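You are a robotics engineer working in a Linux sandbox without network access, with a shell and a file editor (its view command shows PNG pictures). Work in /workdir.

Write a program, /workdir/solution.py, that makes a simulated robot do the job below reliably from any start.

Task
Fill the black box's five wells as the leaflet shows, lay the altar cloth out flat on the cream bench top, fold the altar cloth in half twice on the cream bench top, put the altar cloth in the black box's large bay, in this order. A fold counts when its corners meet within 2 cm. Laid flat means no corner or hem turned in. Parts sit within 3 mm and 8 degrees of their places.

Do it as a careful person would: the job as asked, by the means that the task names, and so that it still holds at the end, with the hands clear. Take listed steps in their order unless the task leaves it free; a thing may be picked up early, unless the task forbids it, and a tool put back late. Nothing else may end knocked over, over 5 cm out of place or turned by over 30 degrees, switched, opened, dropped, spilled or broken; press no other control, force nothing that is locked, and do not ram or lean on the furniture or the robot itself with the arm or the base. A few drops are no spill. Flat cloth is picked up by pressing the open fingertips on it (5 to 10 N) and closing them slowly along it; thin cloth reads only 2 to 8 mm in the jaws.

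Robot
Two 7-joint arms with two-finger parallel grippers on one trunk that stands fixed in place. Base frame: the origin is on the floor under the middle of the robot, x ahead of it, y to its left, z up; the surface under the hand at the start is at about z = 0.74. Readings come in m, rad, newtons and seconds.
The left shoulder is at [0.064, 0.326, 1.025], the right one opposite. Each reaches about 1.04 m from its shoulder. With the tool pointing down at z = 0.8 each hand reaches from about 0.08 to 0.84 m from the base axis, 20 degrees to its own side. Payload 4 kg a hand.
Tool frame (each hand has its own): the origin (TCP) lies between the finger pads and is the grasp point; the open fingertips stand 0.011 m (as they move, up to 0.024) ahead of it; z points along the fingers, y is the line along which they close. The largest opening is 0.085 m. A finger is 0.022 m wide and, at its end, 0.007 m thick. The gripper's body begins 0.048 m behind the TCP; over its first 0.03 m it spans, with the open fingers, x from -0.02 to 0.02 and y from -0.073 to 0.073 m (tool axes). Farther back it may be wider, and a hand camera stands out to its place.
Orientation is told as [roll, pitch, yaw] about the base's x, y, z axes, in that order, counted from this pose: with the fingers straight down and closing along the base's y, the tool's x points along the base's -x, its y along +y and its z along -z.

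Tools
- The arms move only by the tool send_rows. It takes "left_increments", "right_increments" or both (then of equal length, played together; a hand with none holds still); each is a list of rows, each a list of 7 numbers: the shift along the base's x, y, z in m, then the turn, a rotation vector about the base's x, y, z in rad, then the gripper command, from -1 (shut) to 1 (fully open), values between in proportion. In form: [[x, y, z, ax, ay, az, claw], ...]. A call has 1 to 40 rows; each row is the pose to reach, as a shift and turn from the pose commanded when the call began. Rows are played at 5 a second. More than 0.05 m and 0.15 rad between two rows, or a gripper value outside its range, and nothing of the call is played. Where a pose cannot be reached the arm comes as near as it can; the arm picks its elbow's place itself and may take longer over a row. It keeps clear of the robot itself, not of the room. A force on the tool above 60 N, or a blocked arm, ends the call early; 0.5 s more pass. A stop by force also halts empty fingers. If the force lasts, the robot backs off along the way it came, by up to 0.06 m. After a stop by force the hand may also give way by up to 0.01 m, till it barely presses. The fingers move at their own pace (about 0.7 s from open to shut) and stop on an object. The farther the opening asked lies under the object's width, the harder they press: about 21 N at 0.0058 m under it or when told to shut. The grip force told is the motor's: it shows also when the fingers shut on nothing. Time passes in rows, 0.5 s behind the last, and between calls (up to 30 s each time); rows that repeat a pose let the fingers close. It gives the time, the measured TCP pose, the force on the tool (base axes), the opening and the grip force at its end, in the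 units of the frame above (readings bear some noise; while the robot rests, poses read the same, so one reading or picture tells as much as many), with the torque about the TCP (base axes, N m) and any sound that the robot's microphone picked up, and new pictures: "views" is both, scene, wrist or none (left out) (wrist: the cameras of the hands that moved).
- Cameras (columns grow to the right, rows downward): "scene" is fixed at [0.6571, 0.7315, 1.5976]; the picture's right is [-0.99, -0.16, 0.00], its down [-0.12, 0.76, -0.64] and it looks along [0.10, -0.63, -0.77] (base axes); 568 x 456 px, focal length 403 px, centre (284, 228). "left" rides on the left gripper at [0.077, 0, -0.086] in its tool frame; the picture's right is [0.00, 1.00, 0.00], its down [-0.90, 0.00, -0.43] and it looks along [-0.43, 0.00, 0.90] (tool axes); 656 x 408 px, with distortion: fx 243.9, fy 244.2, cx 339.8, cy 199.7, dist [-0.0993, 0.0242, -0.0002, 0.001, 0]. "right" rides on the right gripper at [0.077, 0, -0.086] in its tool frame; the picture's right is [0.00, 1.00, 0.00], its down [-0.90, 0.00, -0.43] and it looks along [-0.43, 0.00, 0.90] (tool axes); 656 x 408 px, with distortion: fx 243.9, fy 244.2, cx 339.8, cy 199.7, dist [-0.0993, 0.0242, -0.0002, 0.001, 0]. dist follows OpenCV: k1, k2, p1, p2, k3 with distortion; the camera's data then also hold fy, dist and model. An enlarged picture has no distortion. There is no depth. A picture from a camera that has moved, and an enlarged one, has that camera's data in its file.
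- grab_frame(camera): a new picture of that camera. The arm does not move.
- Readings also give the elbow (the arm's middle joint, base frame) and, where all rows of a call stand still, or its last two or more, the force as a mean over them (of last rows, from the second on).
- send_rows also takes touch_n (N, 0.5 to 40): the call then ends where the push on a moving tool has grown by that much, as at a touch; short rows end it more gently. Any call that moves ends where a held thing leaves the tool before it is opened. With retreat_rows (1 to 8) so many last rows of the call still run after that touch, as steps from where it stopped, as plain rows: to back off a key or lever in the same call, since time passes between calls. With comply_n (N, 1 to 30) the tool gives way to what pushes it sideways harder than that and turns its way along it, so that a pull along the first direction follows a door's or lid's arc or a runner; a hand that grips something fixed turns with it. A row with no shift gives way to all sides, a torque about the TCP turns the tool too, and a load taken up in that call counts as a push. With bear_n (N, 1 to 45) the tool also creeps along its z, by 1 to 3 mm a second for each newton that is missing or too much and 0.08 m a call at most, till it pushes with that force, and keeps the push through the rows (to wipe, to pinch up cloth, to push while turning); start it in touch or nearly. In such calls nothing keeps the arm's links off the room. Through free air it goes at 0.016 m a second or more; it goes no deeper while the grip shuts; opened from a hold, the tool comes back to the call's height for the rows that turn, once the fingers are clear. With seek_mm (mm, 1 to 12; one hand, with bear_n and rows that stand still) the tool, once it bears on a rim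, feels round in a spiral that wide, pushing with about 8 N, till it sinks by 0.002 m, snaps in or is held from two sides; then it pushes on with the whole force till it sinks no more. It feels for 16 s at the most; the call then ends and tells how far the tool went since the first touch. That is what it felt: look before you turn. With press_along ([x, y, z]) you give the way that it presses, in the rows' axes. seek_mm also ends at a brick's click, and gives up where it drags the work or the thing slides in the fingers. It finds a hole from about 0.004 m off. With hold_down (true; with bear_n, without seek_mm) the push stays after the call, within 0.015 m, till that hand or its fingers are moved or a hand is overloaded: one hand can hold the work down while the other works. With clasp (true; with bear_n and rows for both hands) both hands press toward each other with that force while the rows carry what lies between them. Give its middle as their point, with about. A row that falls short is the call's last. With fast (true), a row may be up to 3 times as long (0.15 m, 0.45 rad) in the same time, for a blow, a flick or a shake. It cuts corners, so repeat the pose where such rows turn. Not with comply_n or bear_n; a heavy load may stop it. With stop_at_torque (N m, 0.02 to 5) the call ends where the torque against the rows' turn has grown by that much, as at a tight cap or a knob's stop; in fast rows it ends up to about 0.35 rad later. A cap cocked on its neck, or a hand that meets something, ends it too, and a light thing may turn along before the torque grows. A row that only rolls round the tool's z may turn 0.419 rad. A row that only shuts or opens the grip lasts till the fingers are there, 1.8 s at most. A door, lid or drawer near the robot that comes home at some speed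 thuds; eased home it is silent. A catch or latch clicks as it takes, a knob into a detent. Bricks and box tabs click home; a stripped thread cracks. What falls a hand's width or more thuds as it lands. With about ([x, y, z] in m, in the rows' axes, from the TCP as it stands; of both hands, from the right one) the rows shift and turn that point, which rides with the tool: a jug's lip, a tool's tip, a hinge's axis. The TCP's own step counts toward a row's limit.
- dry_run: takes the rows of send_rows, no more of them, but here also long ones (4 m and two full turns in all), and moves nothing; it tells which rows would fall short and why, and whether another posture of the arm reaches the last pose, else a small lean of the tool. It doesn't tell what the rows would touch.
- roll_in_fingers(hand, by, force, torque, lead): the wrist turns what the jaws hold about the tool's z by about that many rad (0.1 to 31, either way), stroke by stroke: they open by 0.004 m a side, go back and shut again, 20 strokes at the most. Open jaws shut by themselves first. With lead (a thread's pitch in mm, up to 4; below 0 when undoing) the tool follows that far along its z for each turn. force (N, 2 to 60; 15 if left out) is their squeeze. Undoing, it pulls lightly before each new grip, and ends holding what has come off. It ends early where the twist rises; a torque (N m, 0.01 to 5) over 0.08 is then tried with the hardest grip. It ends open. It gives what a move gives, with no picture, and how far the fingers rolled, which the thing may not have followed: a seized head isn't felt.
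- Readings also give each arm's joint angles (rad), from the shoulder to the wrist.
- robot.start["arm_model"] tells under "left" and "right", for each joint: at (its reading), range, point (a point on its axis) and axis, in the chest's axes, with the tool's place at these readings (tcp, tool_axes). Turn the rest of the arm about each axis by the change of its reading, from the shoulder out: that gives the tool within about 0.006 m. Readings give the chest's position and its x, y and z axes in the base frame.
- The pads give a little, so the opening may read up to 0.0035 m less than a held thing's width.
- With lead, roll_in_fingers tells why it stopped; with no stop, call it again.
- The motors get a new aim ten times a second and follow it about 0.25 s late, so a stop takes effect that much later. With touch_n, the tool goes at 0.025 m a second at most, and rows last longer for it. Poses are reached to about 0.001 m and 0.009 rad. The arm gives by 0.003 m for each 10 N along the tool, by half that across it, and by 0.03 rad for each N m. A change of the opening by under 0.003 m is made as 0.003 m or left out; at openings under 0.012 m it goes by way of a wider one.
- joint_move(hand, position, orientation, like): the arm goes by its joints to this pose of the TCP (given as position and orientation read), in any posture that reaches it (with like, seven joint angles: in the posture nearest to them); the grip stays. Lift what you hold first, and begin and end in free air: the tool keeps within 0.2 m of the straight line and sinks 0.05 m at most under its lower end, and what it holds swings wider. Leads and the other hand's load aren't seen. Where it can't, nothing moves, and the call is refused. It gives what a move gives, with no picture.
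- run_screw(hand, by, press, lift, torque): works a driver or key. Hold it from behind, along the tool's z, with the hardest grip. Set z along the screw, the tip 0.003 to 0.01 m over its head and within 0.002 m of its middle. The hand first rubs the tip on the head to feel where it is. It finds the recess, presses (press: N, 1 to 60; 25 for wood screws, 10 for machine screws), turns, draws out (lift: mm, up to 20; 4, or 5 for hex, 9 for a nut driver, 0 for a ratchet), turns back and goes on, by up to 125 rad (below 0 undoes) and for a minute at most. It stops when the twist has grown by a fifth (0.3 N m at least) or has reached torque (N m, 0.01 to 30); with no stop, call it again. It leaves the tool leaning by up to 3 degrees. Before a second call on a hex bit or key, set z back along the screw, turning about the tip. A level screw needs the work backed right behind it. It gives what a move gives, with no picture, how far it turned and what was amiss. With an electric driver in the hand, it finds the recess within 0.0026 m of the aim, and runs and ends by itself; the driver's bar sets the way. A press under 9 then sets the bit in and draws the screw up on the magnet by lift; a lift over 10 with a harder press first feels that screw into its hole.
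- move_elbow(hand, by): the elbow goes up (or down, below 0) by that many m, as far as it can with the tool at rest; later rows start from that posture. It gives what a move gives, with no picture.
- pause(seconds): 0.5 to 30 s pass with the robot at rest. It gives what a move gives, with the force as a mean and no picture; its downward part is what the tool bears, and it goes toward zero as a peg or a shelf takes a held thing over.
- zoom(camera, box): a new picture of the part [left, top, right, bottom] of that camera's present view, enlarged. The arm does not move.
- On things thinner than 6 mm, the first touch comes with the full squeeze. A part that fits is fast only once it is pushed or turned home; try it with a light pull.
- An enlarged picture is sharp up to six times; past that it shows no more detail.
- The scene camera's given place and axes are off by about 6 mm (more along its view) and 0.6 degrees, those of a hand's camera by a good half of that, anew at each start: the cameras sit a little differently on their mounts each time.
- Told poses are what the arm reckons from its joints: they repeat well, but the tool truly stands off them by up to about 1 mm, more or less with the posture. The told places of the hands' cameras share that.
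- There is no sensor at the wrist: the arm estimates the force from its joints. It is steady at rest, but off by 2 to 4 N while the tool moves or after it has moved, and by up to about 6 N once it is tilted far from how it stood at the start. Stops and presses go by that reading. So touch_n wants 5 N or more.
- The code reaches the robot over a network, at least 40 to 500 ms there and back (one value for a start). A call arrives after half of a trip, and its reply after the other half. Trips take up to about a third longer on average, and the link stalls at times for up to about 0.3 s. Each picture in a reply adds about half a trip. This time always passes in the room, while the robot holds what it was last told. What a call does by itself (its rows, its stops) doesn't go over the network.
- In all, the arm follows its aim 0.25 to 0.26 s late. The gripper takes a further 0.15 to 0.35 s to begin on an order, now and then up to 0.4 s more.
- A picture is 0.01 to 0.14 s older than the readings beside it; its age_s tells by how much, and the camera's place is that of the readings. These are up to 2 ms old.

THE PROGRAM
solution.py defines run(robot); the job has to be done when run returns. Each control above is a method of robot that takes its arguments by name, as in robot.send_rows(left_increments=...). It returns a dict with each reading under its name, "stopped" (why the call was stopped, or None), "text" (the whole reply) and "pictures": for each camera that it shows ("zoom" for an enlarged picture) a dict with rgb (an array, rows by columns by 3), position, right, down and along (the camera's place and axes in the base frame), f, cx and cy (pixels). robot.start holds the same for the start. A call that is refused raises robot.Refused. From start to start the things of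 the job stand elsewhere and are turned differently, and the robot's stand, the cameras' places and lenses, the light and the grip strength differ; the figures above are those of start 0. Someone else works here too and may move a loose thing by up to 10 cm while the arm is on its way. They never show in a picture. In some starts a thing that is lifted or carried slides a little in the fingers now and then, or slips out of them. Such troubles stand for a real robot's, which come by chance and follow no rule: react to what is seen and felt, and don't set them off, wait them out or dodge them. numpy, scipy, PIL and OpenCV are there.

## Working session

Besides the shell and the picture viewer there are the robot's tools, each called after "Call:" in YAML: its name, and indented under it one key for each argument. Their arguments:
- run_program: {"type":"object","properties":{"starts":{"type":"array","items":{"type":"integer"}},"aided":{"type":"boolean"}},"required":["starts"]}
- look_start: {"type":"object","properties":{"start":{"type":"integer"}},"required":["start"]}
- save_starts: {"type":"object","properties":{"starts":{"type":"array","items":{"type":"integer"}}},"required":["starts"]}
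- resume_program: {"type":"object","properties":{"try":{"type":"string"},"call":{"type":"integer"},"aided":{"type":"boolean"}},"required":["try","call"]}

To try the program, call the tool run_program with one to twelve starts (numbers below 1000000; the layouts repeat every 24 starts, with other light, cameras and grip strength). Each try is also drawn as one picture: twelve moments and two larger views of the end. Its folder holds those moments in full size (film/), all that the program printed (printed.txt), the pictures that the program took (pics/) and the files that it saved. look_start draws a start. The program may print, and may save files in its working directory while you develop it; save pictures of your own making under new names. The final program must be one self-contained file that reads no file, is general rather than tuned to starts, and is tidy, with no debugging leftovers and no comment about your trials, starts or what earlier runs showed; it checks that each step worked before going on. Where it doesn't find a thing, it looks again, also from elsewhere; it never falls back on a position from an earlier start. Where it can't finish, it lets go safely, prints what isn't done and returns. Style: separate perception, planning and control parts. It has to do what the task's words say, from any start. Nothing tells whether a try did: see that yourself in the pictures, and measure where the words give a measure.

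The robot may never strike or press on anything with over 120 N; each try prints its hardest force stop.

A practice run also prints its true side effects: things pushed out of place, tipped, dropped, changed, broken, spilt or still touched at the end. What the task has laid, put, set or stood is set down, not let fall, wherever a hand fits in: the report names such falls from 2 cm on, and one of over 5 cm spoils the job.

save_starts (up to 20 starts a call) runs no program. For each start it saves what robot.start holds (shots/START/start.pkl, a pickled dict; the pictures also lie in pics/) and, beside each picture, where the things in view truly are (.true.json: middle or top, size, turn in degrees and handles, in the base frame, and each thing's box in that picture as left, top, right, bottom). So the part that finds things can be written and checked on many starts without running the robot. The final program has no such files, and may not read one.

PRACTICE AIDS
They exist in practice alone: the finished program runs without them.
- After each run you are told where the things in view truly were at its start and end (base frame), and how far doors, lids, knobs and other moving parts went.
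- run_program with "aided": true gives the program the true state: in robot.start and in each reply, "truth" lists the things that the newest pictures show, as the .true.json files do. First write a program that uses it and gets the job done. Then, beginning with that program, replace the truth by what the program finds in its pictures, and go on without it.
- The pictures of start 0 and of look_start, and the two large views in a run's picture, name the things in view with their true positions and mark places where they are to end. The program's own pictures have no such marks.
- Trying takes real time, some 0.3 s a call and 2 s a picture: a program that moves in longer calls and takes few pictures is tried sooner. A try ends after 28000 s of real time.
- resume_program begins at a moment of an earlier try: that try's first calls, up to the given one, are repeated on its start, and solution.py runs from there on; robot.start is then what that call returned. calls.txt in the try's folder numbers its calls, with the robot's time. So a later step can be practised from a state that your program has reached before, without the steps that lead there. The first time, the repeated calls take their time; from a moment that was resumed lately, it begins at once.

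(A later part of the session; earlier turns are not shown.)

```bash
cd /workdir; ls; ls src dev; wc -l src/*; cat dev/b.sh
```

```text
dev
pics
runs
shots
solution.py
src
start0
tmp
dev:
L.py
an.py
b.sh
e1.py
e10.py
e11.py
e12.py
e13.py
e14.py
e15.py
e16.py
e17.py
e18.py
e19.py
e2.py
e20.py
e21.py
e22.py
e23.py
e24.py
e25.py
e26.py
e3.py
e30.py
e31.py
e32.py
e4.py
e5.py
e6.py
e7.py
e8.py
e9.py
grid.py
m1.py
m2.py
m3.py
m4.py
m5.py
m6.py
m7.py
m8.py
m9.py
mont.py
sheet.py
x0.py

src:
a_head.py
b_reach.py
c_control.py
d_view.py
e_kit.py
f_plan_kit.py
g_eyes.py
z_dev.py
   87 src/a_head.py
   52 src/b_reach.py
  117 src/c_control.py
  115 src/d_view.py
  349 src/e_kit.py
   56 src/f_plan_kit.py
   36 src/g_eyes.py
    5 src/z_dev.py
  817 total
#!/bin/bash
cd /workdir; cat src/a_head.py src/d_view.py src/e_kit.py src/b_reach.py src/f_plan_kit.py src/c_control.py src/g_eyes.py src/z_dev.py dev/$1.py > solution.py; python3 -c "import ast;ast.parse(open('solution.py').read())"
```

```bash
cd /workdir; cat src/a_head.py src/d_view.py src/e_kit.py
```

```text
"""Altar kit: fill the five wells, lay the cloth flat, fold it twice and put it in the bay."""
import functools
import itertools
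from dataclasses import dataclass

import cv2
import numpy as np
from scipy.optimize import least_squares
from scipy.spatial.transform import Rotation

PI = np.pi
UP = np.array([0.0, 0.0, 1.0])
HANDS = ("left", "right")
BENCH_Z = 0.74


class Failed(Exception):
    """A step cannot be finished."""


# ======================================================================================
# Geometry
# ======================================================================================

def turn(vector):
    return Rotation.from_rotvec(vector).as_matrix()


def heading(angle):
    return np.array([np.cos(angle), np.sin(angle), 0.0])


def bearing(vector):
    return float(np.arctan2(vector[1], vector[0]))


def wrap(angle, period=2 * PI):
    return (angle + period / 2) % period - period / 2


def unit(vector):
    return np.asarray(vector, float) / np.linalg.norm(vector)


def at_height(point, z):
    return np.array([point[0], point[1], z])


def span(a, b):
    """Horizontal distance."""
    return float(np.hypot(a[0] - b[0], a[1] - b[1]))


@dataclass
class Frame:
    """A level frame: a point, and the bearing of its first axis."""
    origin: np.ndarray
    yaw: float

    def point(self, ahead, left, z):
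        return at_height(self.origin + ahead * heading(self.yaw) + left * heading(self.yaw + PI / 2), z)

    def local(self, points):
        """(ahead, left) of these points."""
        return (np.asarray(points) - self.origin) @ np.column_stack([heading(self.yaw), heading(self.yaw + PI / 2)])

    def grid(self, aheads, lefts, z):
        return (at_height(self.origin, z) + np.asarray(aheads)[:, None, None] * heading(self.yaw)
                + np.asarray(lefts)[None, :, None] * heading(self.yaw + PI / 2))


TOOL_DOWN = np.diag([-1.0, 1.0, -1.0])


def tool(facing, lean=0.0, side=0.0):
    """Tool axes with the camera on the side `facing`. The fingers swing from straight down
    toward that side by `lean`, and then about the level facing axis toward its left by `side`."""
    return turn(UP * facing) @ turn([side, 0, 0]) @ turn([0, -lean, 0]) @ turn(UP * PI) @ TOOL_DOWN


def swing_and_facing(axes):
    """Split tool axes into the least swing from straight down and the facing before it."""
    normal = np.cross(-UP, axes[:, 2])
    size = np.linalg.norm(normal)
    swing = normal / size * np.arctan2(size, -axes[2, 2]) if size > 1e-9 else np.zeros(3)
    return swing, bearing(turn(-swing) @ axes[:, 0])


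# ======================================================================================
# Perception: pictures and cameras
# ======================================================================================

# Colours as bounds on (log red/green, log blue/green, brightness), all relative to the bench top.
COLOURS = {
    "bench": ((-0.07, 0.07), (-0.09, 0.09), (0.55, 9)),
    "dark": ((-0.3, 0.3), (-0.2, 0.45), (0, 0.4)),
    "cap": ((-0.3, 0.15), (0.04, 0.4), (0, 0.42)),
    "red": ((0.55, 9), (-0.5, 0.5), (0.12, 9)),
    "yellow": ((-0.2, 0.26), (-9, -0.62), (0.18, 9)),
    "green": ((-9, -0.14), (-0.6, 0.1), (0.12, 9)),
    "cork": ((0.16, 0.5), (-1.2, -0.34), (0.18, 9)),
    "pink": ((0.09, 0.5), (-0.04, 0.3), (0.25, 9)),
    "blue": ((-9, -0.03), (0.42, 9), (0.15, 9)),
    "purple": ((0.12, 0.9), (0.4, 9), (0.12, 9)),
}


def bench_colour(rgb):
    """The colour of the lit bench top in a picture that shows much of it."""
    rgb = np.asarray(rgb)[::4, ::4].reshape(-1, 3).astype(float)
    red, green, blue = rgb.T
    pale = rgb[(blue > 0.6 * red) & (blue < 0.99 * red) & (green > 0.8 * red) & (green > 90)]
    if len(pale) < 200:
        return np.array([215.0, 205.0, 180.0])
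    return np.median(pale[pale[:, 1] >= np.percentile(pale[:, 1], 55)], axis=0)


def shades(rgb, white):
    logs = np.log((rgb.astype(np.float32) + 4) / (white + 4).astype(np.float32))
    return logs[..., 0] - logs[..., 1], logs[..., 2] - logs[..., 1], np.exp(logs.max(-1))


def coloured(shade, *names):
    return np.any([np.all([(low < part) & (part < high) for part, (low, high) in zip(shade, COLOURS[name])], 0)
                   for name in names], 0)


def disc(radius):
    return cv2.getStructuringElement(cv2.MORPH_ELLIPSE, (2 * int(radius) + 1,) * 2)


def tidied(mask, specks, holes):
    """The mask without specks and holes up to these radii."""
    mask = cv2.morphologyEx(mask.astype(np.uint8), cv2.MORPH_OPEN, disc(specks))
    return cv2.morphologyEx(mask, cv2.MORPH_CLOSE, disc(holes)) > 0


def blobs(mask, least=1):
    """The mask's connected pieces as arrays of (column, row), the largest first."""
    count, labels, stats, _ = cv2.connectedComponentsWithStats(mask.astype(np.uint8))
    pieces = []
    for label in sorted(range(1, count), key=lambda k: -stats[k, 4]):
        left, top, width, height, area = stats[label]
        if area >= least:
            pieces.append(np.argwhere(labels[top:top + height, left:left + width] == label)[:, ::-1] + [left, top])
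    return pieces


class View:
    """A picture with its camera. `mount` corrects the told pose: a shift and a turn in camera axes."""

    def __init__(self, picture, mount=np.zeros(6), white=None):
        self.picture, self.white = picture, white
        self.rgb = np.asarray(picture["rgb"])
        told = Rotation.from_matrix(np.column_stack([picture[k] for k in ("right", "down", "along")])).as_matrix()
        self.origin = np.array(picture["position"], float) + told @ mount[:3]
        self.axes = told @ turn(mount[3:])
        self.focal = np.array([picture["f"], picture.get("fy", picture["f"])], float)
        self.centre = np.array([picture["cx"], picture["cy"]], float) - 0.5
        self.dist = np.array(picture.get("dist", np.zeros(5)), float)
        self.size = np.array(self.rgb.shape[1::-1])

    def project(self, points):
        local = (np.asarray(points, float) - self.origin) @ self.axes
        flat = local[..., :2] / np.maximum(local[..., 2:], 1e-3)
        x, y = flat[..., 0], flat[..., 1]
        k1, k2, p1, p2, k3 = self.dist
        r2 = np.minimum(x * x + y * y, 4.0)
        gain = 1 + r2 * (k1 + r2 * (k2 + r2 * k3))
        bent = np.stack([x * gain + 2 * p1 * x * y + p2 * (r2 + 2 * x * x),
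                         y * gain + 2 * p2 * x * y + p1 * (r2 + 2 * y * y)], -1)
        return bent * self.focal + self.centre

    def rays(self, pixels):
        pixels = np.asarray(pixels, float)
        bent = ((pixels - self.centre) / self.focal).reshape(-1, 1, 2)
        flat = cv2.undistortPointsIter(bent, np.eye(3), self.dist, None, None, (cv2.TERM_CRITERIA_COUNT, 20, 0))
        rays = np.c_[flat[:, 0], np.ones(len(flat))] @ self.axes.T
        return (rays / np.linalg.norm(rays, axis=1, keepdims=True)).reshape(*pixels.shape[:-1], 3)

    def on_level(self, pixels, z):
        """Where the pixels' rays meet the level plane at height z."""
        rays = self.rays(pixels)
        return self.origin + rays * (z - self.origin[2]) / np.minimum(rays[..., 2:], -1e-3)

    def inside(self, pixels, margin=2):
        return np.all((pixels >= margin) & (pixels <= self.size - 1 - margin), axis=-1)

    def sample(self, image, pixels):
        """The image's values at these pixels, which come as a two-dimensional array of them."""
        pixels = pixels.astype(np.float32)
        return cv2.remap(image, pixels[..., 0], pixels[..., 1], cv2.INTER_LINEAR)

    def pixel_size(self, point):
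        return float((point - self.origin) @ self.axes[:, 2]) / self.focal[0]

    def shade(self):
        return shades(cv2.GaussianBlur(self.rgb.astype(np.float32), (0, 0), 0.8), self.white)

    def mask(self, *names):
        return coloured(self.shade, *names)

# ======================================================================================
# Perception: the bench, the box and the parts
# ======================================================================================

def find_bench(views):
    """The frame on the bench's front edge, nearest to the robot and heading into the bench."""
    points, inward = [], []
    for view in views:
        top = tidied(view.mask("bench"), 3, 2)
        pieces = blobs(top, 4000)
        if not pieces:
            continue
        top = np.zeros(top.shape, np.float32)
        top[tuple(np.vstack(pieces).T[::-1])] = 1
        smooth = cv2.GaussianBlur(top, (0, 0), 3)
        rim = np.argwhere((top > 0) & (cv2.erode(top, disc(1)) == 0))
        slope = np.stack([np.gradient(smooth, axis=axis)[tuple(rim.T)] for axis in (1, 0)], -1)
        slope /= np.linalg.norm(slope, axis=1, keepdims=True) + 1e-9
        rim = rim[:, ::-1].astype(float)
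        lit = view.sample(view.mask("dark").astype(np.float32), (rim - 7 * slope)[None])[0] < 0.5
        rim, slope = rim[lit], slope[lit]
        along = view.on_level(rim + 2 * slope[:, ::-1] * [1, -1], BENCH_Z) - view.on_level(rim, BENCH_Z)
        points.append(view.on_level(rim - 0.5 * slope, BENCH_Z))
        inward.append(np.arctan2(along[:, 1], along[:, 0]) - PI / 2)
    if not points:
        return None
    points, inward = np.vstack(points), np.concatenate(inward)
    best = np.zeros(len(points), bool)
    for yaw in np.arange(-1.3, 1.3, 0.01):
        facing = np.abs(wrap(inward - yaw)) < 0.3
        depth = points @ heading(yaw)
        counts, bins = np.histogram(depth[facing], np.arange(0.25, 0.9, 0.004))
        fits = facing & (np.abs(depth - bins[np.argmax(counts[1:] + counts[:-1]) + 1]) < 0.005)
        if fits.sum() > best.sum():
            best, rough = fits, yaw
    if best.sum() < 150:
        return None
    local = Frame(np.zeros(3), rough).local(points[best])
    slope, depth = np.polyfit(local[:, 1], local[:, 0], 1)
    return Frame(depth * heading(rough - slope), rough - slope)


# The box in the frame of the emblem on the bay's floor; the first axis heads for the wells.
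BOX_TOP, WELL_FLOOR, EMBLEM_Z = 0.774, 0.752, 0.745
BOX_HALF, BOX_END, BAY_HALF, WELL_ROW = 0.107, 0.159, 0.102, 0.131
STAR_RING, STAR_PHASE = 0.0505, -0.008


def stars_of(box):
    angles = STAR_PHASE + np.arange(7) * 2 * PI / 7
    return np.array([box.point(STAR_RING * np.cos(a), STAR_RING * np.sin(a), EMBLEM_Z) for a in angles])


def box_clearance(box, points):
    """How far these points lie outside the box's outline."""
    local = box.local(points) - [(BOX_END - BOX_HALF) / 2, 0]
    beyond = np.abs(local) - [(BOX_END + BOX_HALF) / 2, BOX_HALF]
    return np.linalg.norm(np.maximum(beyond, 0), axis=-1) + np.minimum(beyond.max(-1), 0)


def star_pixels(view):
    """The middles of the small gold spots that lie on a dark ground."""
    rgb = cv2.GaussianBlur(view.rgb.astype(np.float32), (0, 0), 0.6) / view.white.astype(np.float32)
    light, warmth, pixels = rgb @ np.float32([0.7, 0.3, 0]), rgb[..., 0] - rgb[..., 2], []
    raised = cv2.morphologyEx(light, cv2.MORPH_TOPHAT, disc(7))
    for piece in blobs((raised > 0.07) & (warmth > 0.0), 3):
        low, high = piece.min(0) - 4, piece.max(0) + 5
        if not (view.inside(low, 0) and view.inside(high, 0)):
            continue
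        window = light[low[1]:high[1], low[0]:high[0]]
        own = np.zeros(window.shape, np.uint8)
        own[tuple((piece - low).T[::-1])] = 1
        near = cv2.dilate(own, disc(1)) > 0
        ground = window[(cv2.dilate(own, disc(3)) > 0) & ~near]
        if np.percentile(ground, 85) < min(0.5, 0.75 * window[near].max()):
            weight = np.clip(window[near] - np.median(ground) - 0.02, 0, None)
            extent = np.ptp(view.on_level(piece, EMBLEM_Z), axis=0).max()
            if 0.003 < extent < 0.017:
                pixels.append(weight @ np.argwhere(near)[:, ::-1] / weight.sum() + low)
    return np.reshape(pixels, (-1, 2))


def outline_fit(view, box):
    """How much more of the bench shows just outside the box's outline than just inside it."""
    points = box.grid(np.arange(-0.14, 0.2, 0.01), np.arange(-0.14, 0.145, 0.01), BOX_TOP - 0.015)
    pixels, clearance = view.project(points), box_clearance(box, points)
    pale, shown = view.sample(view.mask("bench").astype(np.float32), pixels), view.inside(pixels)
    outer, inner = pale[shown & (clearance > 0.008) & (clearance < 0.03)], pale[shown & (clearance < -0.008)]
    return outer.mean() - 5 * inner.mean() if len(outer) > 20 and len(inner) > 100 else -1.0


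def find_box(view):
    """The box's frame and the pixels of the stars that gave it, by number; or None."""
    pixels = star_pixels(view)
    if len(pixels) < 4:
        return None
    seen = view.on_level(pixels, EMBLEM_Z)

    def gaps(frame):
        return np.linalg.norm(stars_of(frame)[:, None] - seen, axis=-1)

    rings = []
    for one, other in itertools.permutations(seen, 2):
        for angle in np.array([1, 2, 3]) * PI / 7:
            if abs(span(one, other) / (2 * STAR_RING * np.sin(angle)) - 1) < 0.06:
                centre = (one + other) / 2 + STAR_RING * np.cos(angle) * np.cross(UP, unit(other - one))
                rings.append(Frame(centre, bearing(one - centre) - STAR_PHASE))
    rings.sort(key=lambda frame: np.minimum(gaps(frame).min(1), 0.005).sum())
    for ring in rings[:1]:
        box = max((Frame(ring.origin, wrap(ring.yaw + k * 2 * PI / 7)) for k in range(7)),
                  key=lambda frame: outline_fit(view, frame))
        numbers = np.flatnonzero(gaps(box).min(1) < 0.004)
        if len(numbers) >= 4 and outline_fit(view, box) > 0.2:
            matches = gaps(box).argmin(1)[numbers]
            fit = least_squares(
                lambda x: (stars_of(Frame(at_height(x, EMBLEM_Z), x[2]))[numbers] - seen[matches]).ravel(),
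                [*box.origin[:2], box.yaw], loss="soft_l1", f_scale=0.0005)
            return Frame(at_height(fit.x, EMBLEM_Z), fit.x[2]), dict(zip(numbers, pixels[matches]))
    return None


def fit_mount(sightings, box):
    """The camera's true seat on the hand, from sightings (picture, stars) of the box at rest.
    Returns it with the misfit in metres."""
    def misfits(x):
        stars, parts = stars_of(Frame(at_height(x[6:], EMBLEM_Z), x[8])), []
        for picture, seen in sightings:
            view = View(picture, x[:6])
            parts.append((view.project(stars[list(seen)]) - list(seen.values())).ravel() * view.pixel_size(stars[0]))
        return np.r_[np.concatenate(parts), 0.0005 * x[:3] / 0.004, 0.0005 * x[3:6] / 0.006]

    fit = least_squares(misfits, np.r_[np.zeros(6), box.origin[:2], box.yaw], x_scale=0.001)
    return fit.x[:6], float(np.sqrt(np.mean(fit.fun[:-6] ** 2)))


def well_of(box, part, z=WELL_FLOOR):
    return box.point(WELL_ROW, part.well, z)


def ground_at(box, point):
    """The height of what a part would rest on there."""
    if box_clearance(box, point) > 0:
        return BENCH_Z
    if any(span(point, well_of(box, part)) < 0.008 for part in PARTS):
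        return WELL_FLOOR
    return EMBLEM_Z if box.local(point)[0] < BAY_HALF else BOX_TOP


@dataclass(frozen=True)
class Look:
    """A piece of a part that stands out by its colours, as (radius, height) rings.
    Gaps in it up to twice `bridge` are closed."""
    colours: tuple
    rings: tuple
    sides: int = 24
    bridge: float = 0.002

    def outline(self):
        angles = (np.arange(self.sides) + 0.5) * 2 * PI / self.sides
        return np.array([[r * np.sin(a), r * np.cos(a), z] for r, z in self.rings for a in angles])

    @property
    def middle(self):
        return (self.rings[0][1] + self.rings[-1][1]) / 2


@dataclass(frozen=True)
class Part:
    """A part of the kit. `well` is its well's place along the row, `body` how it looks from the side,
    `tops` how from above, and `mark` the heights between which it has a pattern, or the colour of its first
    top, that its other end lacks."""
    name: str
    width: float
    height: float
    well: float
    body: Look
    tops: tuple = ()
    mark: tuple = (0.0, 0.0)

    @property
    def prism(self):
        return self.body.sides == 6


# In the order of the leaflet's steps.
PARTS = (
    Part("votive candle", 0.032, 0.058, 0.0808,
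         Look(("red",), ((0.016, 0), (0.016, 0.0575))), mark=(0.0615, 0.064)),
    Part("moon oil bottle", 0.026, 0.078, 0.0387,
         Look(("blue",), ((0.0125, 0), (0.0125, 0.047), (0.008, 0.062)), bridge=0.01),
         (Look(("cap",), ((0.0087, 0.062), (0.0087, 0.078))), Look(("blue",), ((0.012, 0.047), (0.008, 0.06)))),
         (0.036, 0.046)),
    Part("rose salt jar", 0.030, 0.062, -0.0024,
         Look(("pink", "cork"), ((0.0147, 0), (0.0147, 0.048), (0.0128, 0.062))),
         (Look(("cork",), ((0.0115, 0.051), (0.0128, 0.062))),), (0.054, 0.06)),
    Part("jade point", 0.024, 0.072, -0.0433,
         Look(("green",), ((0.0137, 0), (0.0137, 0.054), (0, 0.072)), sides=6)),
    Part("incense tube", 0.026, 0.065, -0.0824,
         Look(("yellow",), ((0.0128, 0), (0.0128, 0.065))), mark=(0.039, 0.058)),
)
RAYS = np.array([[np.cos(a), np.sin(a)] for a in np.arange(32) * PI / 16])


@dataclass
class Pose:
    """Where a part is: the middle of its foot, and its axes with the third toward its top.
    The second axis stands square to two of a prism's faces."""
    foot: np.ndarray
    axes: np.ndarray
    misfit: float = 0.0

    @property
    def upright(self):
        return self.axes[2, 2] > 0.9

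    def along(self, height):
        return self.foot + height * self.axes[:, 2]


def look_blobs(view, look, near):
    """The pixel groups that have the look's colours and could be it by their size, if it is about as
    far off as the point `near`."""
    size = max(view.pixel_size(near), 5e-5)
    mask = tidied(view.mask(*look.colours), max(1, 0.001 / size), 0)
    return [own for piece in blobs(tidied(mask, 0, look.bridge / size), 6e-5 / size ** 2)
            for own in [piece[mask[tuple(piece.T[::-1])]]] if 6e-5 < len(own) * size ** 2 < 6e-3]


def nearest_blob(view, look, point):
    pixel = view.project(point)
    return min(look_blobs(view, look, point), default=None,
               key=lambda piece: np.linalg.norm(piece.mean(0) - pixel) * view.pixel_size(point) - 0.3 * np.sqrt(
                   len(piece)) * view.pixel_size(point))


def fit_outline(sights, look, pose_of, guess, prior=lambda x: []):
    """Fit pose_of(x) so that the look's outline touches the piece of each (view, piece) from all sides."""
    middle = pose_of(np.asarray(guess, float)).along(look.middle)
    extents = [(view, (piece @ RAYS.T).max(0) + 0.5, view.pixel_size(middle)) for view, piece in sights]

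    def misfits(x):
        pose = pose_of(x[:-1])
        points = pose.foot + look.outline @ pose.axes.T
        gaps = [(extent - (view.project(points) @ RAYS.T).max(0)) * size - x[-1] for view, extent, size in extents]
        return np.r_[np.concatenate(gaps), x[-1], prior(x[:-1])]

    fit = least_squares(misfits, [*guess, 0], loss="soft_l1", f_scale=0.0004, x_scale=0.001, max_nfev=40)
    pose = pose_of(fit.x[:-1])
    blur = 1.5 * extents[0][2]
    pose.misfit = float(np.mean(np.abs(fit.fun[:len(RAYS) * len(sights)])) + max(abs(fit.x[-1]) - blur, 0) / 2)
    return pose


def fit_standing(view, look, piece, box):
    ground = BENCH_Z
    for _ in range(2):
        middle = view.on_level(piece.mean(0), ground + look.middle)
        ground = ground_at(box, middle)
    prism = look.sides == 6
    return min((fit_outline([(view, piece)], look,
                            lambda x: Pose(at_height(x, ground), turn(UP * (yaw + 30 * x[2] * prism))), [*middle[:2], 0])
                for yaw in ((0, 0.35, 0.7) if prism else (0,))), key=lambda pose: pose.misfit)


def fit_lying(sights, part, box):
    """The two best poses of a fallen part, one for each way round. Several views also tell how it is propped."""
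    view, piece = sights[0]
    points = view.on_level(piece[::max(1, len(piece) // 400)], BENCH_Z + part.width / 2)
    middle = points.mean(0)
    level = min(ground_at(box, middle), BOX_TOP) + part.width / 2
    way = bearing(np.linalg.svd(points - middle, full_matrices=False)[2][0])
    free, poses = len(sights) > 1, []
    for yaw in (way, way + PI):
        def pose_of(x):
            axes = turn(UP * (yaw + 30 * x[2])) @ turn([0, PI / 2 - 30 * x[4] * free, 0]) @ turn(UP * PI / 2)
            return Pose(at_height(x, level + x[3] * free) - part.body.middle * axes[:, 2], axes)

        poses.append(fit_outline(sights, part.body, pose_of, [*middle[:2], 0, 0, 0], lambda x: 0.03 * x[3:]))
    return sorted(poses, key=lambda pose: pose.misfit)


def mark_strength(view, part, pose):
    """How clearly the picture has the part's mark where this pose would have it."""
    toward = unit(view.origin - pose.along(part.mark[0]))
    across = unit(np.cross(toward, pose.axes[:, 2]))
    radius = part.width / 2 if part.mark[0] < part.height else 0.0
    patch = np.array([[pose.along(h) + across * s + toward * 0.9 * radius for h in np.linspace(*part.mark, 24)]
                      for s in np.linspace(-1, 1, 24) * max(0.5 * radius, 0.003)])
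    if "cork" in part.body.colours:
        return float(view.sample(view.mask("cork").astype(np.float32), view.project(patch)).mean())
    grey = view.rgb.astype(np.float32).mean(-1)
    fine, coarse = (cv2.GaussianBlur(grey, (0, 0), width / view.pixel_size(pose.foot)) for width in (0.0004, 0.001))
    return float(np.abs(view.sample(fine - coarse, view.project(patch))).mean())


def find_fallen(views, part, near, box):
    """The pose of a part that lies near this point, from close views; or None."""
    sights = [(view, piece) for view in views for piece in [nearest_blob(view, part.body, near)] if piece is not None]
    if not sights:
        return None
    poses = fit_lying(sights, part, box)
    if poses[1].misfit < poses[0].misfit + 0.0004 and part.mark[1]:
        poses.sort(key=lambda pose: -sum(mark_strength(view, part, pose) for view, _ in sights))
    return poses[0] if poses[0].misfit < 0.002 else None


def on_bench(view, piece):
    """Whether the pixel group has the bench top or what lies on it round about, and not the floor."""
    middle, reach = piece.mean(0), 4 + 1.2 * np.ptp(piece, axis=0).max() / 2
    ring = middle + reach * RAYS
    ring = ring[view.inside(ring)]
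    return len(ring) > 8 and view.sample(view.mask("bench", "cap", "purple").astype(np.float32), ring[None]).mean() > 0.3


def find_part(view, part, near, box, fallen=True):
    """The poses that the part could be in by this picture, the best fit first."""
    poses = []
    for look in part.tops or (part.body,):
        poses += [fit_standing(view, look, piece, box)
                  for piece in look_blobs(view, look, at_height(near, BENCH_Z + look.middle)) if on_bench(view, piece)]
    if fallen:
        poses += [fit_lying([(view, piece)], part, box)[0]
                  for piece in look_blobs(view, part.body, at_height(near, BENCH_Z + 0.015)) if on_bench(view, piece)]
    return sorted(poses, key=lambda pose: pose.misfit)


def find_in_hand(view, part, pose, grip, closing):
    """The held part's pose, if it has slid or tipped from this one in the fingers at `grip`; else this one."""
    piece = nearest_blob(view, part.body, pose.along(0.04))
    if piece is None:
        return pose

    def pose_of(x):
        tip = turn(20 * x[2] * closing)
        return Pose(grip + tip @ (pose.foot - grip) + x[0] * np.cross(closing, UP) + x[1] * UP, tip @ pose.axes)

    return fit_outline([(view, piece)], part.body, pose_of, [0, 0, 0], lambda x: 0.1 * x)


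def shows_in_well(view, box, part):
    """Whether the part's colours fill the place where its upper half belongs."""
    foot = well_of(box, part)
    rings = part.body.outline[part.body.outline[:, 2] > 0]
    points = foot + np.vstack([rings, rings * [1, 1, 0] + [0, 0, 0.03]])
    place = np.zeros(view.rgb.shape[:2], np.uint8)
    cv2.fillConvexPoly(place, cv2.convexHull(view.project(points).round().astype(np.int32)), 1)
    return place.any() and view.mask(*part.body.colours)[place > 0].mean() > (0.02 if "blue" in part.body.colours else 0.4)
```

```bash
cd /workdir; cat src/b_reach.py src/f_plan_kit.py src/c_control.py src/g_eyes.py src/z_dev.py; cat dev/e31.py; cat dev/L.py
```

```text
# ======================================================================================
# Planning: reach
# ======================================================================================

SHOULDER = {"left": np.array([0.06, 0.33, 1.025]), "right": np.array([0.06, -0.33, 1.025])}
OUTWARD = {"left": 1.0, "right": -1.0}
WRIST_TO_TCP, UPPER_ARM, FOREARM = 0.3095, 0.42, 0.314
CAMERA_SEAT = np.array([0.077, 0.0, -0.086])
PLUMB_LEAN = 0.445  # the lean at which a hand's camera looks straight down


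def wrist_offset(hand, at, axes):
    return at - WRIST_TO_TCP * axes[:, 2] - SHOULDER[hand]


def forearm_bearing(hand, at, axes):
    return bearing(wrist_offset(hand, at, axes) + 0.05 * heading(0.0)) - 0.25 * OUTWARD[hand]


def free_facing(hand, at, axes, facing):
    """The same facing, counted within the last joint's range."""
    middle = forearm_bearing(hand, at, axes)
    return middle + wrap(facing - middle)


def spare_reach(hand, at, axes):
    """The room in metres that the pose leaves to the arm's nearest limit; below 0 it is out of reach."""
    wrist = wrist_offset(hand, at, axes)
    length = np.linalg.norm(wrist)
    dip = np.arccos(np.clip((length ** 2 + FOREARM ** 2 - UPPER_ARM ** 2) / (2 * length * FOREARM), -1, 1))
    forearm = turn(dip * unit(np.cross(UP, wrist))) @ wrist / length
    bend = np.arccos(np.clip(forearm @ axes[:, 2], -1, 1))
    twist = abs(wrap(swing_and_facing(axes)[1] - forearm_bearing(hand, at, axes)))
    return min(UPPER_ARM + FOREARM - 0.004 - length, length - 0.27, 0.2 * (2.0 - bend), 0.2 * (2.6 - twist))


def easy_posture(hand, at):
    inward = -OUTWARD[hand] * bearing(at - SHOULDER[hand])
    return [inward - 0.4, 0.6, -0.6, 1.4, 0.3, 1.5, -0.4]


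def viewpoint(hand, target, distance, facings, leans=(PLUMB_LEAN, 0.6, 0.75, 0.9, 1.05, 1.2), ahead=0.0):
    """The first pose in reach whose camera has the target at this distance, `ahead` rad above its axis."""
    for lean, facing in itertools.product(leans, facings):
        axes = tool(facing, lean)
        slant = lean - PLUMB_LEAN + ahead
        camera = target + distance * (np.cos(slant) * UP - np.sin(slant) * heading(facing))
        at = camera - axes @ CAMERA_SEAT
        if spare_reach(hand, at, axes) > 0.005:
            return at, axes
    return None

# ======================================================================================
# Planning: the wells
# ======================================================================================

CARRY_Z = 0.885     # a held part passes over all others
GRIP_HEIGHT = 0.051  # of the TCP above a part's foot
JAW_PLAY = 0.012


def well_of(box, part, z=WELL_FLOOR):
    return box.point(WELL_ROW, part.well, z)


def grip_point(foot, facing, lean):
    """Where the TCP is when the pads' ends hold a part that stands on `foot`."""
    return foot + GRIP_HEIGHT * UP - 0.016 * np.sin(lean) * heading(facing)


def seating_facings(box, part):
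    """Facings at the well that keep the fingers out of the row and a prism's faces in line."""
    row = box.yaw + PI / 2
    return [row + side * PI / 6 for side in (-1, 1, -5, 5)] if part.prism else [row, row + PI]


def seating_pose(hand, box, part, leans=np.arange(PLUMB_LEAN, 1.0, 0.05)):
    """The facing and the least lean with which the hand reaches the part's well."""
    for lean in leans:
        spares = {facing: min(spare_reach(hand, grip_point(well_of(box, part, z), facing, lean), tool(facing, lean))
                              for z in (WELL_FLOOR, CARRY_Z - GRIP_HEIGHT)) for facing in seating_facings(box, part)}
        facing = max(spares, key=lambda f: min(spares[f], 0.05) - 0.01 * abs(wrap(f)))
        if spares[facing] > 0.012:
            return facing, lean
    return None


def finger_room(at, facing, opening, others):
    """The least gap, seen from above, between the open fingers and other parts {part: pose}."""
    room = np.inf
    for part, pose in others.items():
        local = np.abs(Frame(at, facing).local([pose.along(h) for h in np.linspace(0, part.height, 4)]))
        beyond = np.abs(local - [0, opening / 2 + 0.012]) - [0.02, 0.012]
        room = min(room, np.linalg.norm(np.maximum(beyond, 0), axis=1).min() - part.width / 2)
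    return room


def grasp_facing(hand, part, pose, lean, others, wanted):
    """The facing for taking a standing part: clear of its neighbours, in reach, near the wanted one."""
    first, step = (bearing(pose.axes[:, 0]), PI / 3) if part.prism else (wanted, PI / 18)
    scores = {}
    for facing in wrap(first + np.arange(round(2 * PI / step)) * step):
        at, axes = grip_point(pose.foot, facing, lean), tool(facing, lean)
        if min(spare_reach(hand, at, axes), spare_reach(hand, at_height(at, CARRY_Z), axes)) > 0.005:
            room = finger_room(at, facing, part.width + JAW_PLAY, others)
            scores[facing] = min(room, 0.012) - 0.003 * abs(wrap(facing - wanted))
    return max(scores, key=scores.get) if scores else None
# ======================================================================================
# Control: the arms
# ======================================================================================

FULL_OPEN = 0.085


@dataclass
class Step:
    """A waypoint of one hand. What is None stays as it is."""
    at: object = None
    axes: object = None
    opening: object = None
    rows: int = 1


class Arms:
    """Moves the hands through absolute poses and keeps the latest readings."""

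    def __init__(self, robot):
        self.robot = robot
        self.reading = robot.start
        self.asked = {hand: FULL_OPEN if self.opening(hand) > 0.08 else 0.0 if self.opening(hand) < 0.01
                      else self.opening(hand) for hand in HANDS}

    def place(self, hand):
        return np.array(self.reading[hand + "_position"], float)

    def axes(self, hand):
        return Rotation.from_euler("xyz", self.reading[hand + "_orientation"]).as_matrix() @ TOOL_DOWN

    def opening(self, hand):
        return self.reading[hand + "_opening"]

    def force(self, hand):
        return np.array(self.reading[hand + "_contact_force"], float)

    def _poses(self, paths, speed, spin):
        """One pose for each row and hand. The hands pass their waypoints together, and each
        wrist turns the way that stays clear of its last joint's end."""
        now, poses = {}, {hand: [] for hand in paths}
        for hand in paths:
            swing, facing = swing_and_facing(self.axes(hand))
            now[hand] = np.r_[self.place(hand), swing, free_facing(hand, self.place(hand), self.axes(hand), facing),
                              self.asked[hand]]
        for steps in itertools.zip_longest(*paths.values(), fillvalue=Step()):
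            goal, count = {}, 1
            for hand, step in zip(paths, steps):
                new = now[hand].copy()
                if step.at is not None:
                    new[:3] = step.at
                if step.axes is not None:
                    new[3:6], facing = swing_and_facing(step.axes)
                    new[6] = free_facing(hand, new[:3], step.axes, facing)
                if step.opening is not None:
                    new[7] = step.opening
                change = new - now[hand]
                angle = np.linalg.norm(change[3:6] + UP * change[6]) * (1 + 0.4 * np.linalg.norm(new[3:6]))
                count = max(count, step.rows, int(np.ceil(np.linalg.norm(change[:3]) / speed - 1e-6)),
                            int(np.ceil(angle / spin - 1e-6)))
                goal[hand] = new
            for hand in paths:
                for state in np.linspace(now[hand], goal[hand], count + 1)[1:]:
                    poses[hand].append((state[:3], turn(state[3:6]) @ tool(state[6]), state[7]))
            now = goal
        return poses

    @staticmethod
    def _rows(poses, place, axes):
        return [[*map(float, at - place), *map(float, Rotation.from_matrix(to @ axes.T).as_rotvec()),
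                 float(np.clip(2 * opening / FULL_OPEN - 1, -1, 1))] for at, to, opening in poses]

    def move(self, paths, speed=0.048, spin=0.14, **options):
        """Play the waypoints {hand: [Step]}. True if nothing stopped the call or fell short."""
        poses = self._poses(paths, speed, spin)
        base = {hand: (self.place(hand), self.axes(hand)) for hand in paths}
        total = len(next(iter(poses.values())))
        for first in range(0, total, 40):
            part = {hand: poses[hand][first:first + 40] for hand in paths}
            rows = {hand + "_increments": self._rows(part[hand], *base[hand]) for hand in paths}
            self.reading = self.robot.send_rows(**rows, **options)
            if self.reading["stopped"] or "out of reach" in self.reading["text"]:
                "changed by as much" in (self.reading["stopped"] or "") or log("stop", self.reading["stopped"], [l for l in self.reading["text"].split("\n") if "reach" in l])  # DEV
                return False
            for hand in paths:
                base[hand], self.asked[hand] = part[hand][-1][:2], part[hand][-1][2]
        return True

    def go(self, hand, *steps, **options):
        return self.move({hand: list(steps)}, **options)

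    def travel(self, hand, at, axes, height, opening=None):
        """Go to the pose by way of this height, or higher where either end lies higher."""
        here, steps = self.place(hand), []
        if here[2] < height - 0.005:
            steps.append(Step(at_height(here, height)))
        steps.append(Step(at_height(at, max(at[2], height)), axes, opening))
        if at[2] < height:
            steps.append(Step(at))
        return self.go(hand, *steps)

    def settle(self, hand, at, axes):
        """Take out what is left between the measured pose and the wanted one."""
        for _ in range(2):
            slant = np.linalg.norm(Rotation.from_matrix(axes @ self.axes(hand).T).as_rotvec())
            if np.linalg.norm(self.place(hand) - at) > 0.0004 or slant > 0.006:
                self.go(hand, Step(at, axes))

    def reset_posture(self, hand, at, axes):
        """Go by the joints into the elbow-up posture with the wrist mid-range."""
        angles = Rotation.from_matrix(axes @ TOOL_DOWN).as_euler("xyz")
        self.reading = self.robot.joint_move(hand=hand, position=list(map(float, at)),
                                             orientation=list(map(float, angles)), like=easy_posture(hand, at))

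    def wait(self, seconds):
        self.reading = self.robot.pause(seconds=seconds)


class Eyes:
    """Takes pictures with the hands' cameras and keeps what is known about these."""

    def __init__(self, robot, arms):
        self.robot, self.arms = robot, arms
        self.mount = {hand: np.zeros(6) for hand in HANDS}
        self.lens = {hand: robot.start["pictures"][hand] for hand in HANDS}
        self.white = {hand: bench_colour(self.lens[hand]["rgb"]) for hand in HANDS}
        self.seat = {}
        for hand in HANDS:
            view, axes = View(self.lens[hand]), arms.axes(hand)
            self.seat[hand] = axes.T @ (view.origin - arms.place(hand)), axes.T @ view.axes

    def view(self, hand, picture):
        return View(picture, self.mount[hand], self.white[hand])

    def expected(self, hand):
        """The camera as it stands now, without a new picture."""
        shift, axes = (self.arms.axes(hand) @ part for part in self.seat[hand])
        return self.view(hand, {**self.lens[hand], "position": self.arms.place(hand) + shift,
                                "right": axes[:, 0], "down": axes[:, 1], "along": axes[:, 2]})

    def look(self, hand):
        return self.view(hand, self.robot.grab_frame(camera=hand)["pictures"][hand])

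    def close_up(self, hand, points, margin):
        """An enlarged picture that holds these points with a margin in metres round them."""
        camera = self.expected(hand)
        points = np.reshape(points, (-1, 3))
        pixels, margin = camera.project(points), margin / camera.pixel_size(points.mean(0))
        low, high = pixels.min(0) - margin, pixels.max(0) + margin
        half = min(max(np.max((high - low) / camera.size), 1 / 6), 1) * camera.size / 2
        middle = np.clip((low + high) / 2, half, camera.size - half)
        box = [int(v) for v in (*(middle - half), *(middle + half))]
        return self.view(hand, self.robot.zoom(camera=hand, box=box)["pictures"]["zoom"])
import time as _time, pickle as _pickle
_T0=_time.time(); _ARMS=[None]
def log(*a):
    t=_ARMS[0].reading['time_s'] if _ARMS[0] else 0
    print('[%5.1f]'%t,*[np.round(x,4).tolist() if isinstance(x,(np.ndarray,float)) else x for x in a],flush=True)
def run(robot):
    A=Arms(robot); _ARMS[0]=A; E=Eyes(robot,A); h='right'
    def truth(n):
        return {t['name']:t for t in A.reading.get('truth',[])}.get(n)
    bench=find_bench([E.view(k,E.lens[k]) for k in HANDS]); log('bench',bench)
    at,ax=viewpoint(h,bench.point(0.17,-0.3,0.74),0.40,[bench.yaw],ahead=0.2)
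    A.reset_posture(h,at,ax); v=E.look(h); E.white[h]=v.white=bench_colour(v.rgb)
    box,stars=find_box(v); S=[(v.picture,stars)]; survey=v.picture
    for f,d in((1.2,0.24),(-1.2,0.24)):
        at,ax=viewpoint(h,box.origin,d,[bench.yaw+f*k for k in(1,0.8,0.6,0.4)],ahead=0.1)
        A.travel(h,at,ax,0.87); v=E.look(h); S.append((v.picture,find_box(v)[1]))
    E.mount[h],e=fit_mount(S,box); log('mount',E.mount[h],e)
    v=E.view(h,survey); box=find_box(v)[0]; log('box',box.origin,np.degrees(box.yaw))
    poses={}
    for P in PARTS:
        c=find_standing(v,P,bench.point(0.1,-0.3,0))
        c=[p for p in c if box_clearance(box,p.foot)>0 and 0<bench.local(p.foot)[0]<0.36]
        poses[P]=min(c,key=lambda p:p.misfit); pass
    for P in PARTS:
        seat,lean=seating_pose(h,box,P); pose=poses.pop(P)
        for k in range(3):
            f=grasp_facing(h,P,pose,lean,poses,seat); ax=tool(f,lean)
            top=pose.along(P.height)
            A.travel(h,at_height(grip_point(pose.foot,f,lean)-0.012*heading(f),0.862),ax,0.862,0.06)
            v=E.close_up(h,top,0.035); c=find_standing(v,P,pose.foot)
            if not c:
                v=E.look(h); c=find_standing(v,P,pose.foot)
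            new=min(c,key=lambda p:p.misfit); moved=span(new.foot,pose.foot); pose=new
            t=truth(P.name); log(P.name,'f',f,'lean',lean,pose.foot,np.degrees(bearing(pose.axes[:,0])),'misfit',pose.misfit,pose.bias,'moved',moved,t and (t['centre'],t['yaw']))
            if moved<0.008: break
        f=grasp_facing(h,P,pose,lean,poses,f); ax=tool(f,lean); g=grip_point(pose.foot,f,lean)
        A.go(h,Step(at_height(g,0.85),ax,P.width+JAW_PLAY),Step(at_height(g,0.74+P.height+0.026))); 
        A.go(h,Step(g,ax),touch_n=8)
        A.go(h,Step(opening=0.0)); log('grip',A.opening(h),A.reading[h+'_finger_force'],A.force(h),A.place(h)-g)
        inhand=A.axes(h).T@(pose.foot-A.place(h))
        ax=tool(seat,lean); w=grip_point(well_of(box,P),seat,lean)
        look=at_height(w,CARRY_Z)-heading(box.yaw+PI/2)*max(0,P.well+0.0)
        ok=A.travel(h,look,ax,CARRY_Z); ok or log('carry',ok,A.opening(h))
        v=E.look(h); r=find_box(v); r and span(r[0].origin,box.origin)<0.0015 or log('BOX',r and (r[0].origin.round(4),np.degrees(r[0].yaw).round(2),len(r[1])))
        if r: box=r[0]
        foot=A.place(h)+A.axes(h)@inhand
        v=E.close_up(h,[foot,foot+UP*P.height],0.022)
        A.wait(0.5); t=truth(P.name); log('inhand truth',t and (Frame(foot,seat).local(np.array(t['centre'])).round(4).tolist(),float(round(t['foot_top_z'][0]-foot[2],4)),t['tilt'],t['yaw']))
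        seat,_=seating_pose(h,box,P,[lean]); ax=tool(seat,lean)
        w=well_of(box,P)-ax@inhand
        A.go(h,Step(at_height(w,CARRY_Z),ax),Step(w+UP*0.027)); A.settle(h,w+UP*0.027,ax); f0=A.force(h)
        A.go(h,Step(w-UP*0.004,ax),touch_n=7); log('insert',A.place(h)-w,A.force(h)-f0)
        A.go(h,Step(opening=P.width+JAW_PLAY),Step(),Step(at_height(w,0.865)))
        v=E.close_up(h,well_of(box,P,0.79),0.04); A.wait(0.5); t=truth(P.name); log('   truth',t and (t['centre'],t['yaw'],t['tilt'],t['foot_top_z']),well_of(box,P))
import json,glob,os,sys,numpy as np,cv2
def src(*names):
    g={}
    code=''.join(open('/workdir/src/'+n+'.py').read() for n in names)
    exec(compile(code,'src','exec'),g); return g
def load(path):
    p=json.load(open(path+'.json')); p['rgb']=cv2.imread(path+'.png')[...,::-1].copy(); return p
def run(prefix): return sorted(glob.glob('/workdir/runs/%s*'%prefix))[-1]
```

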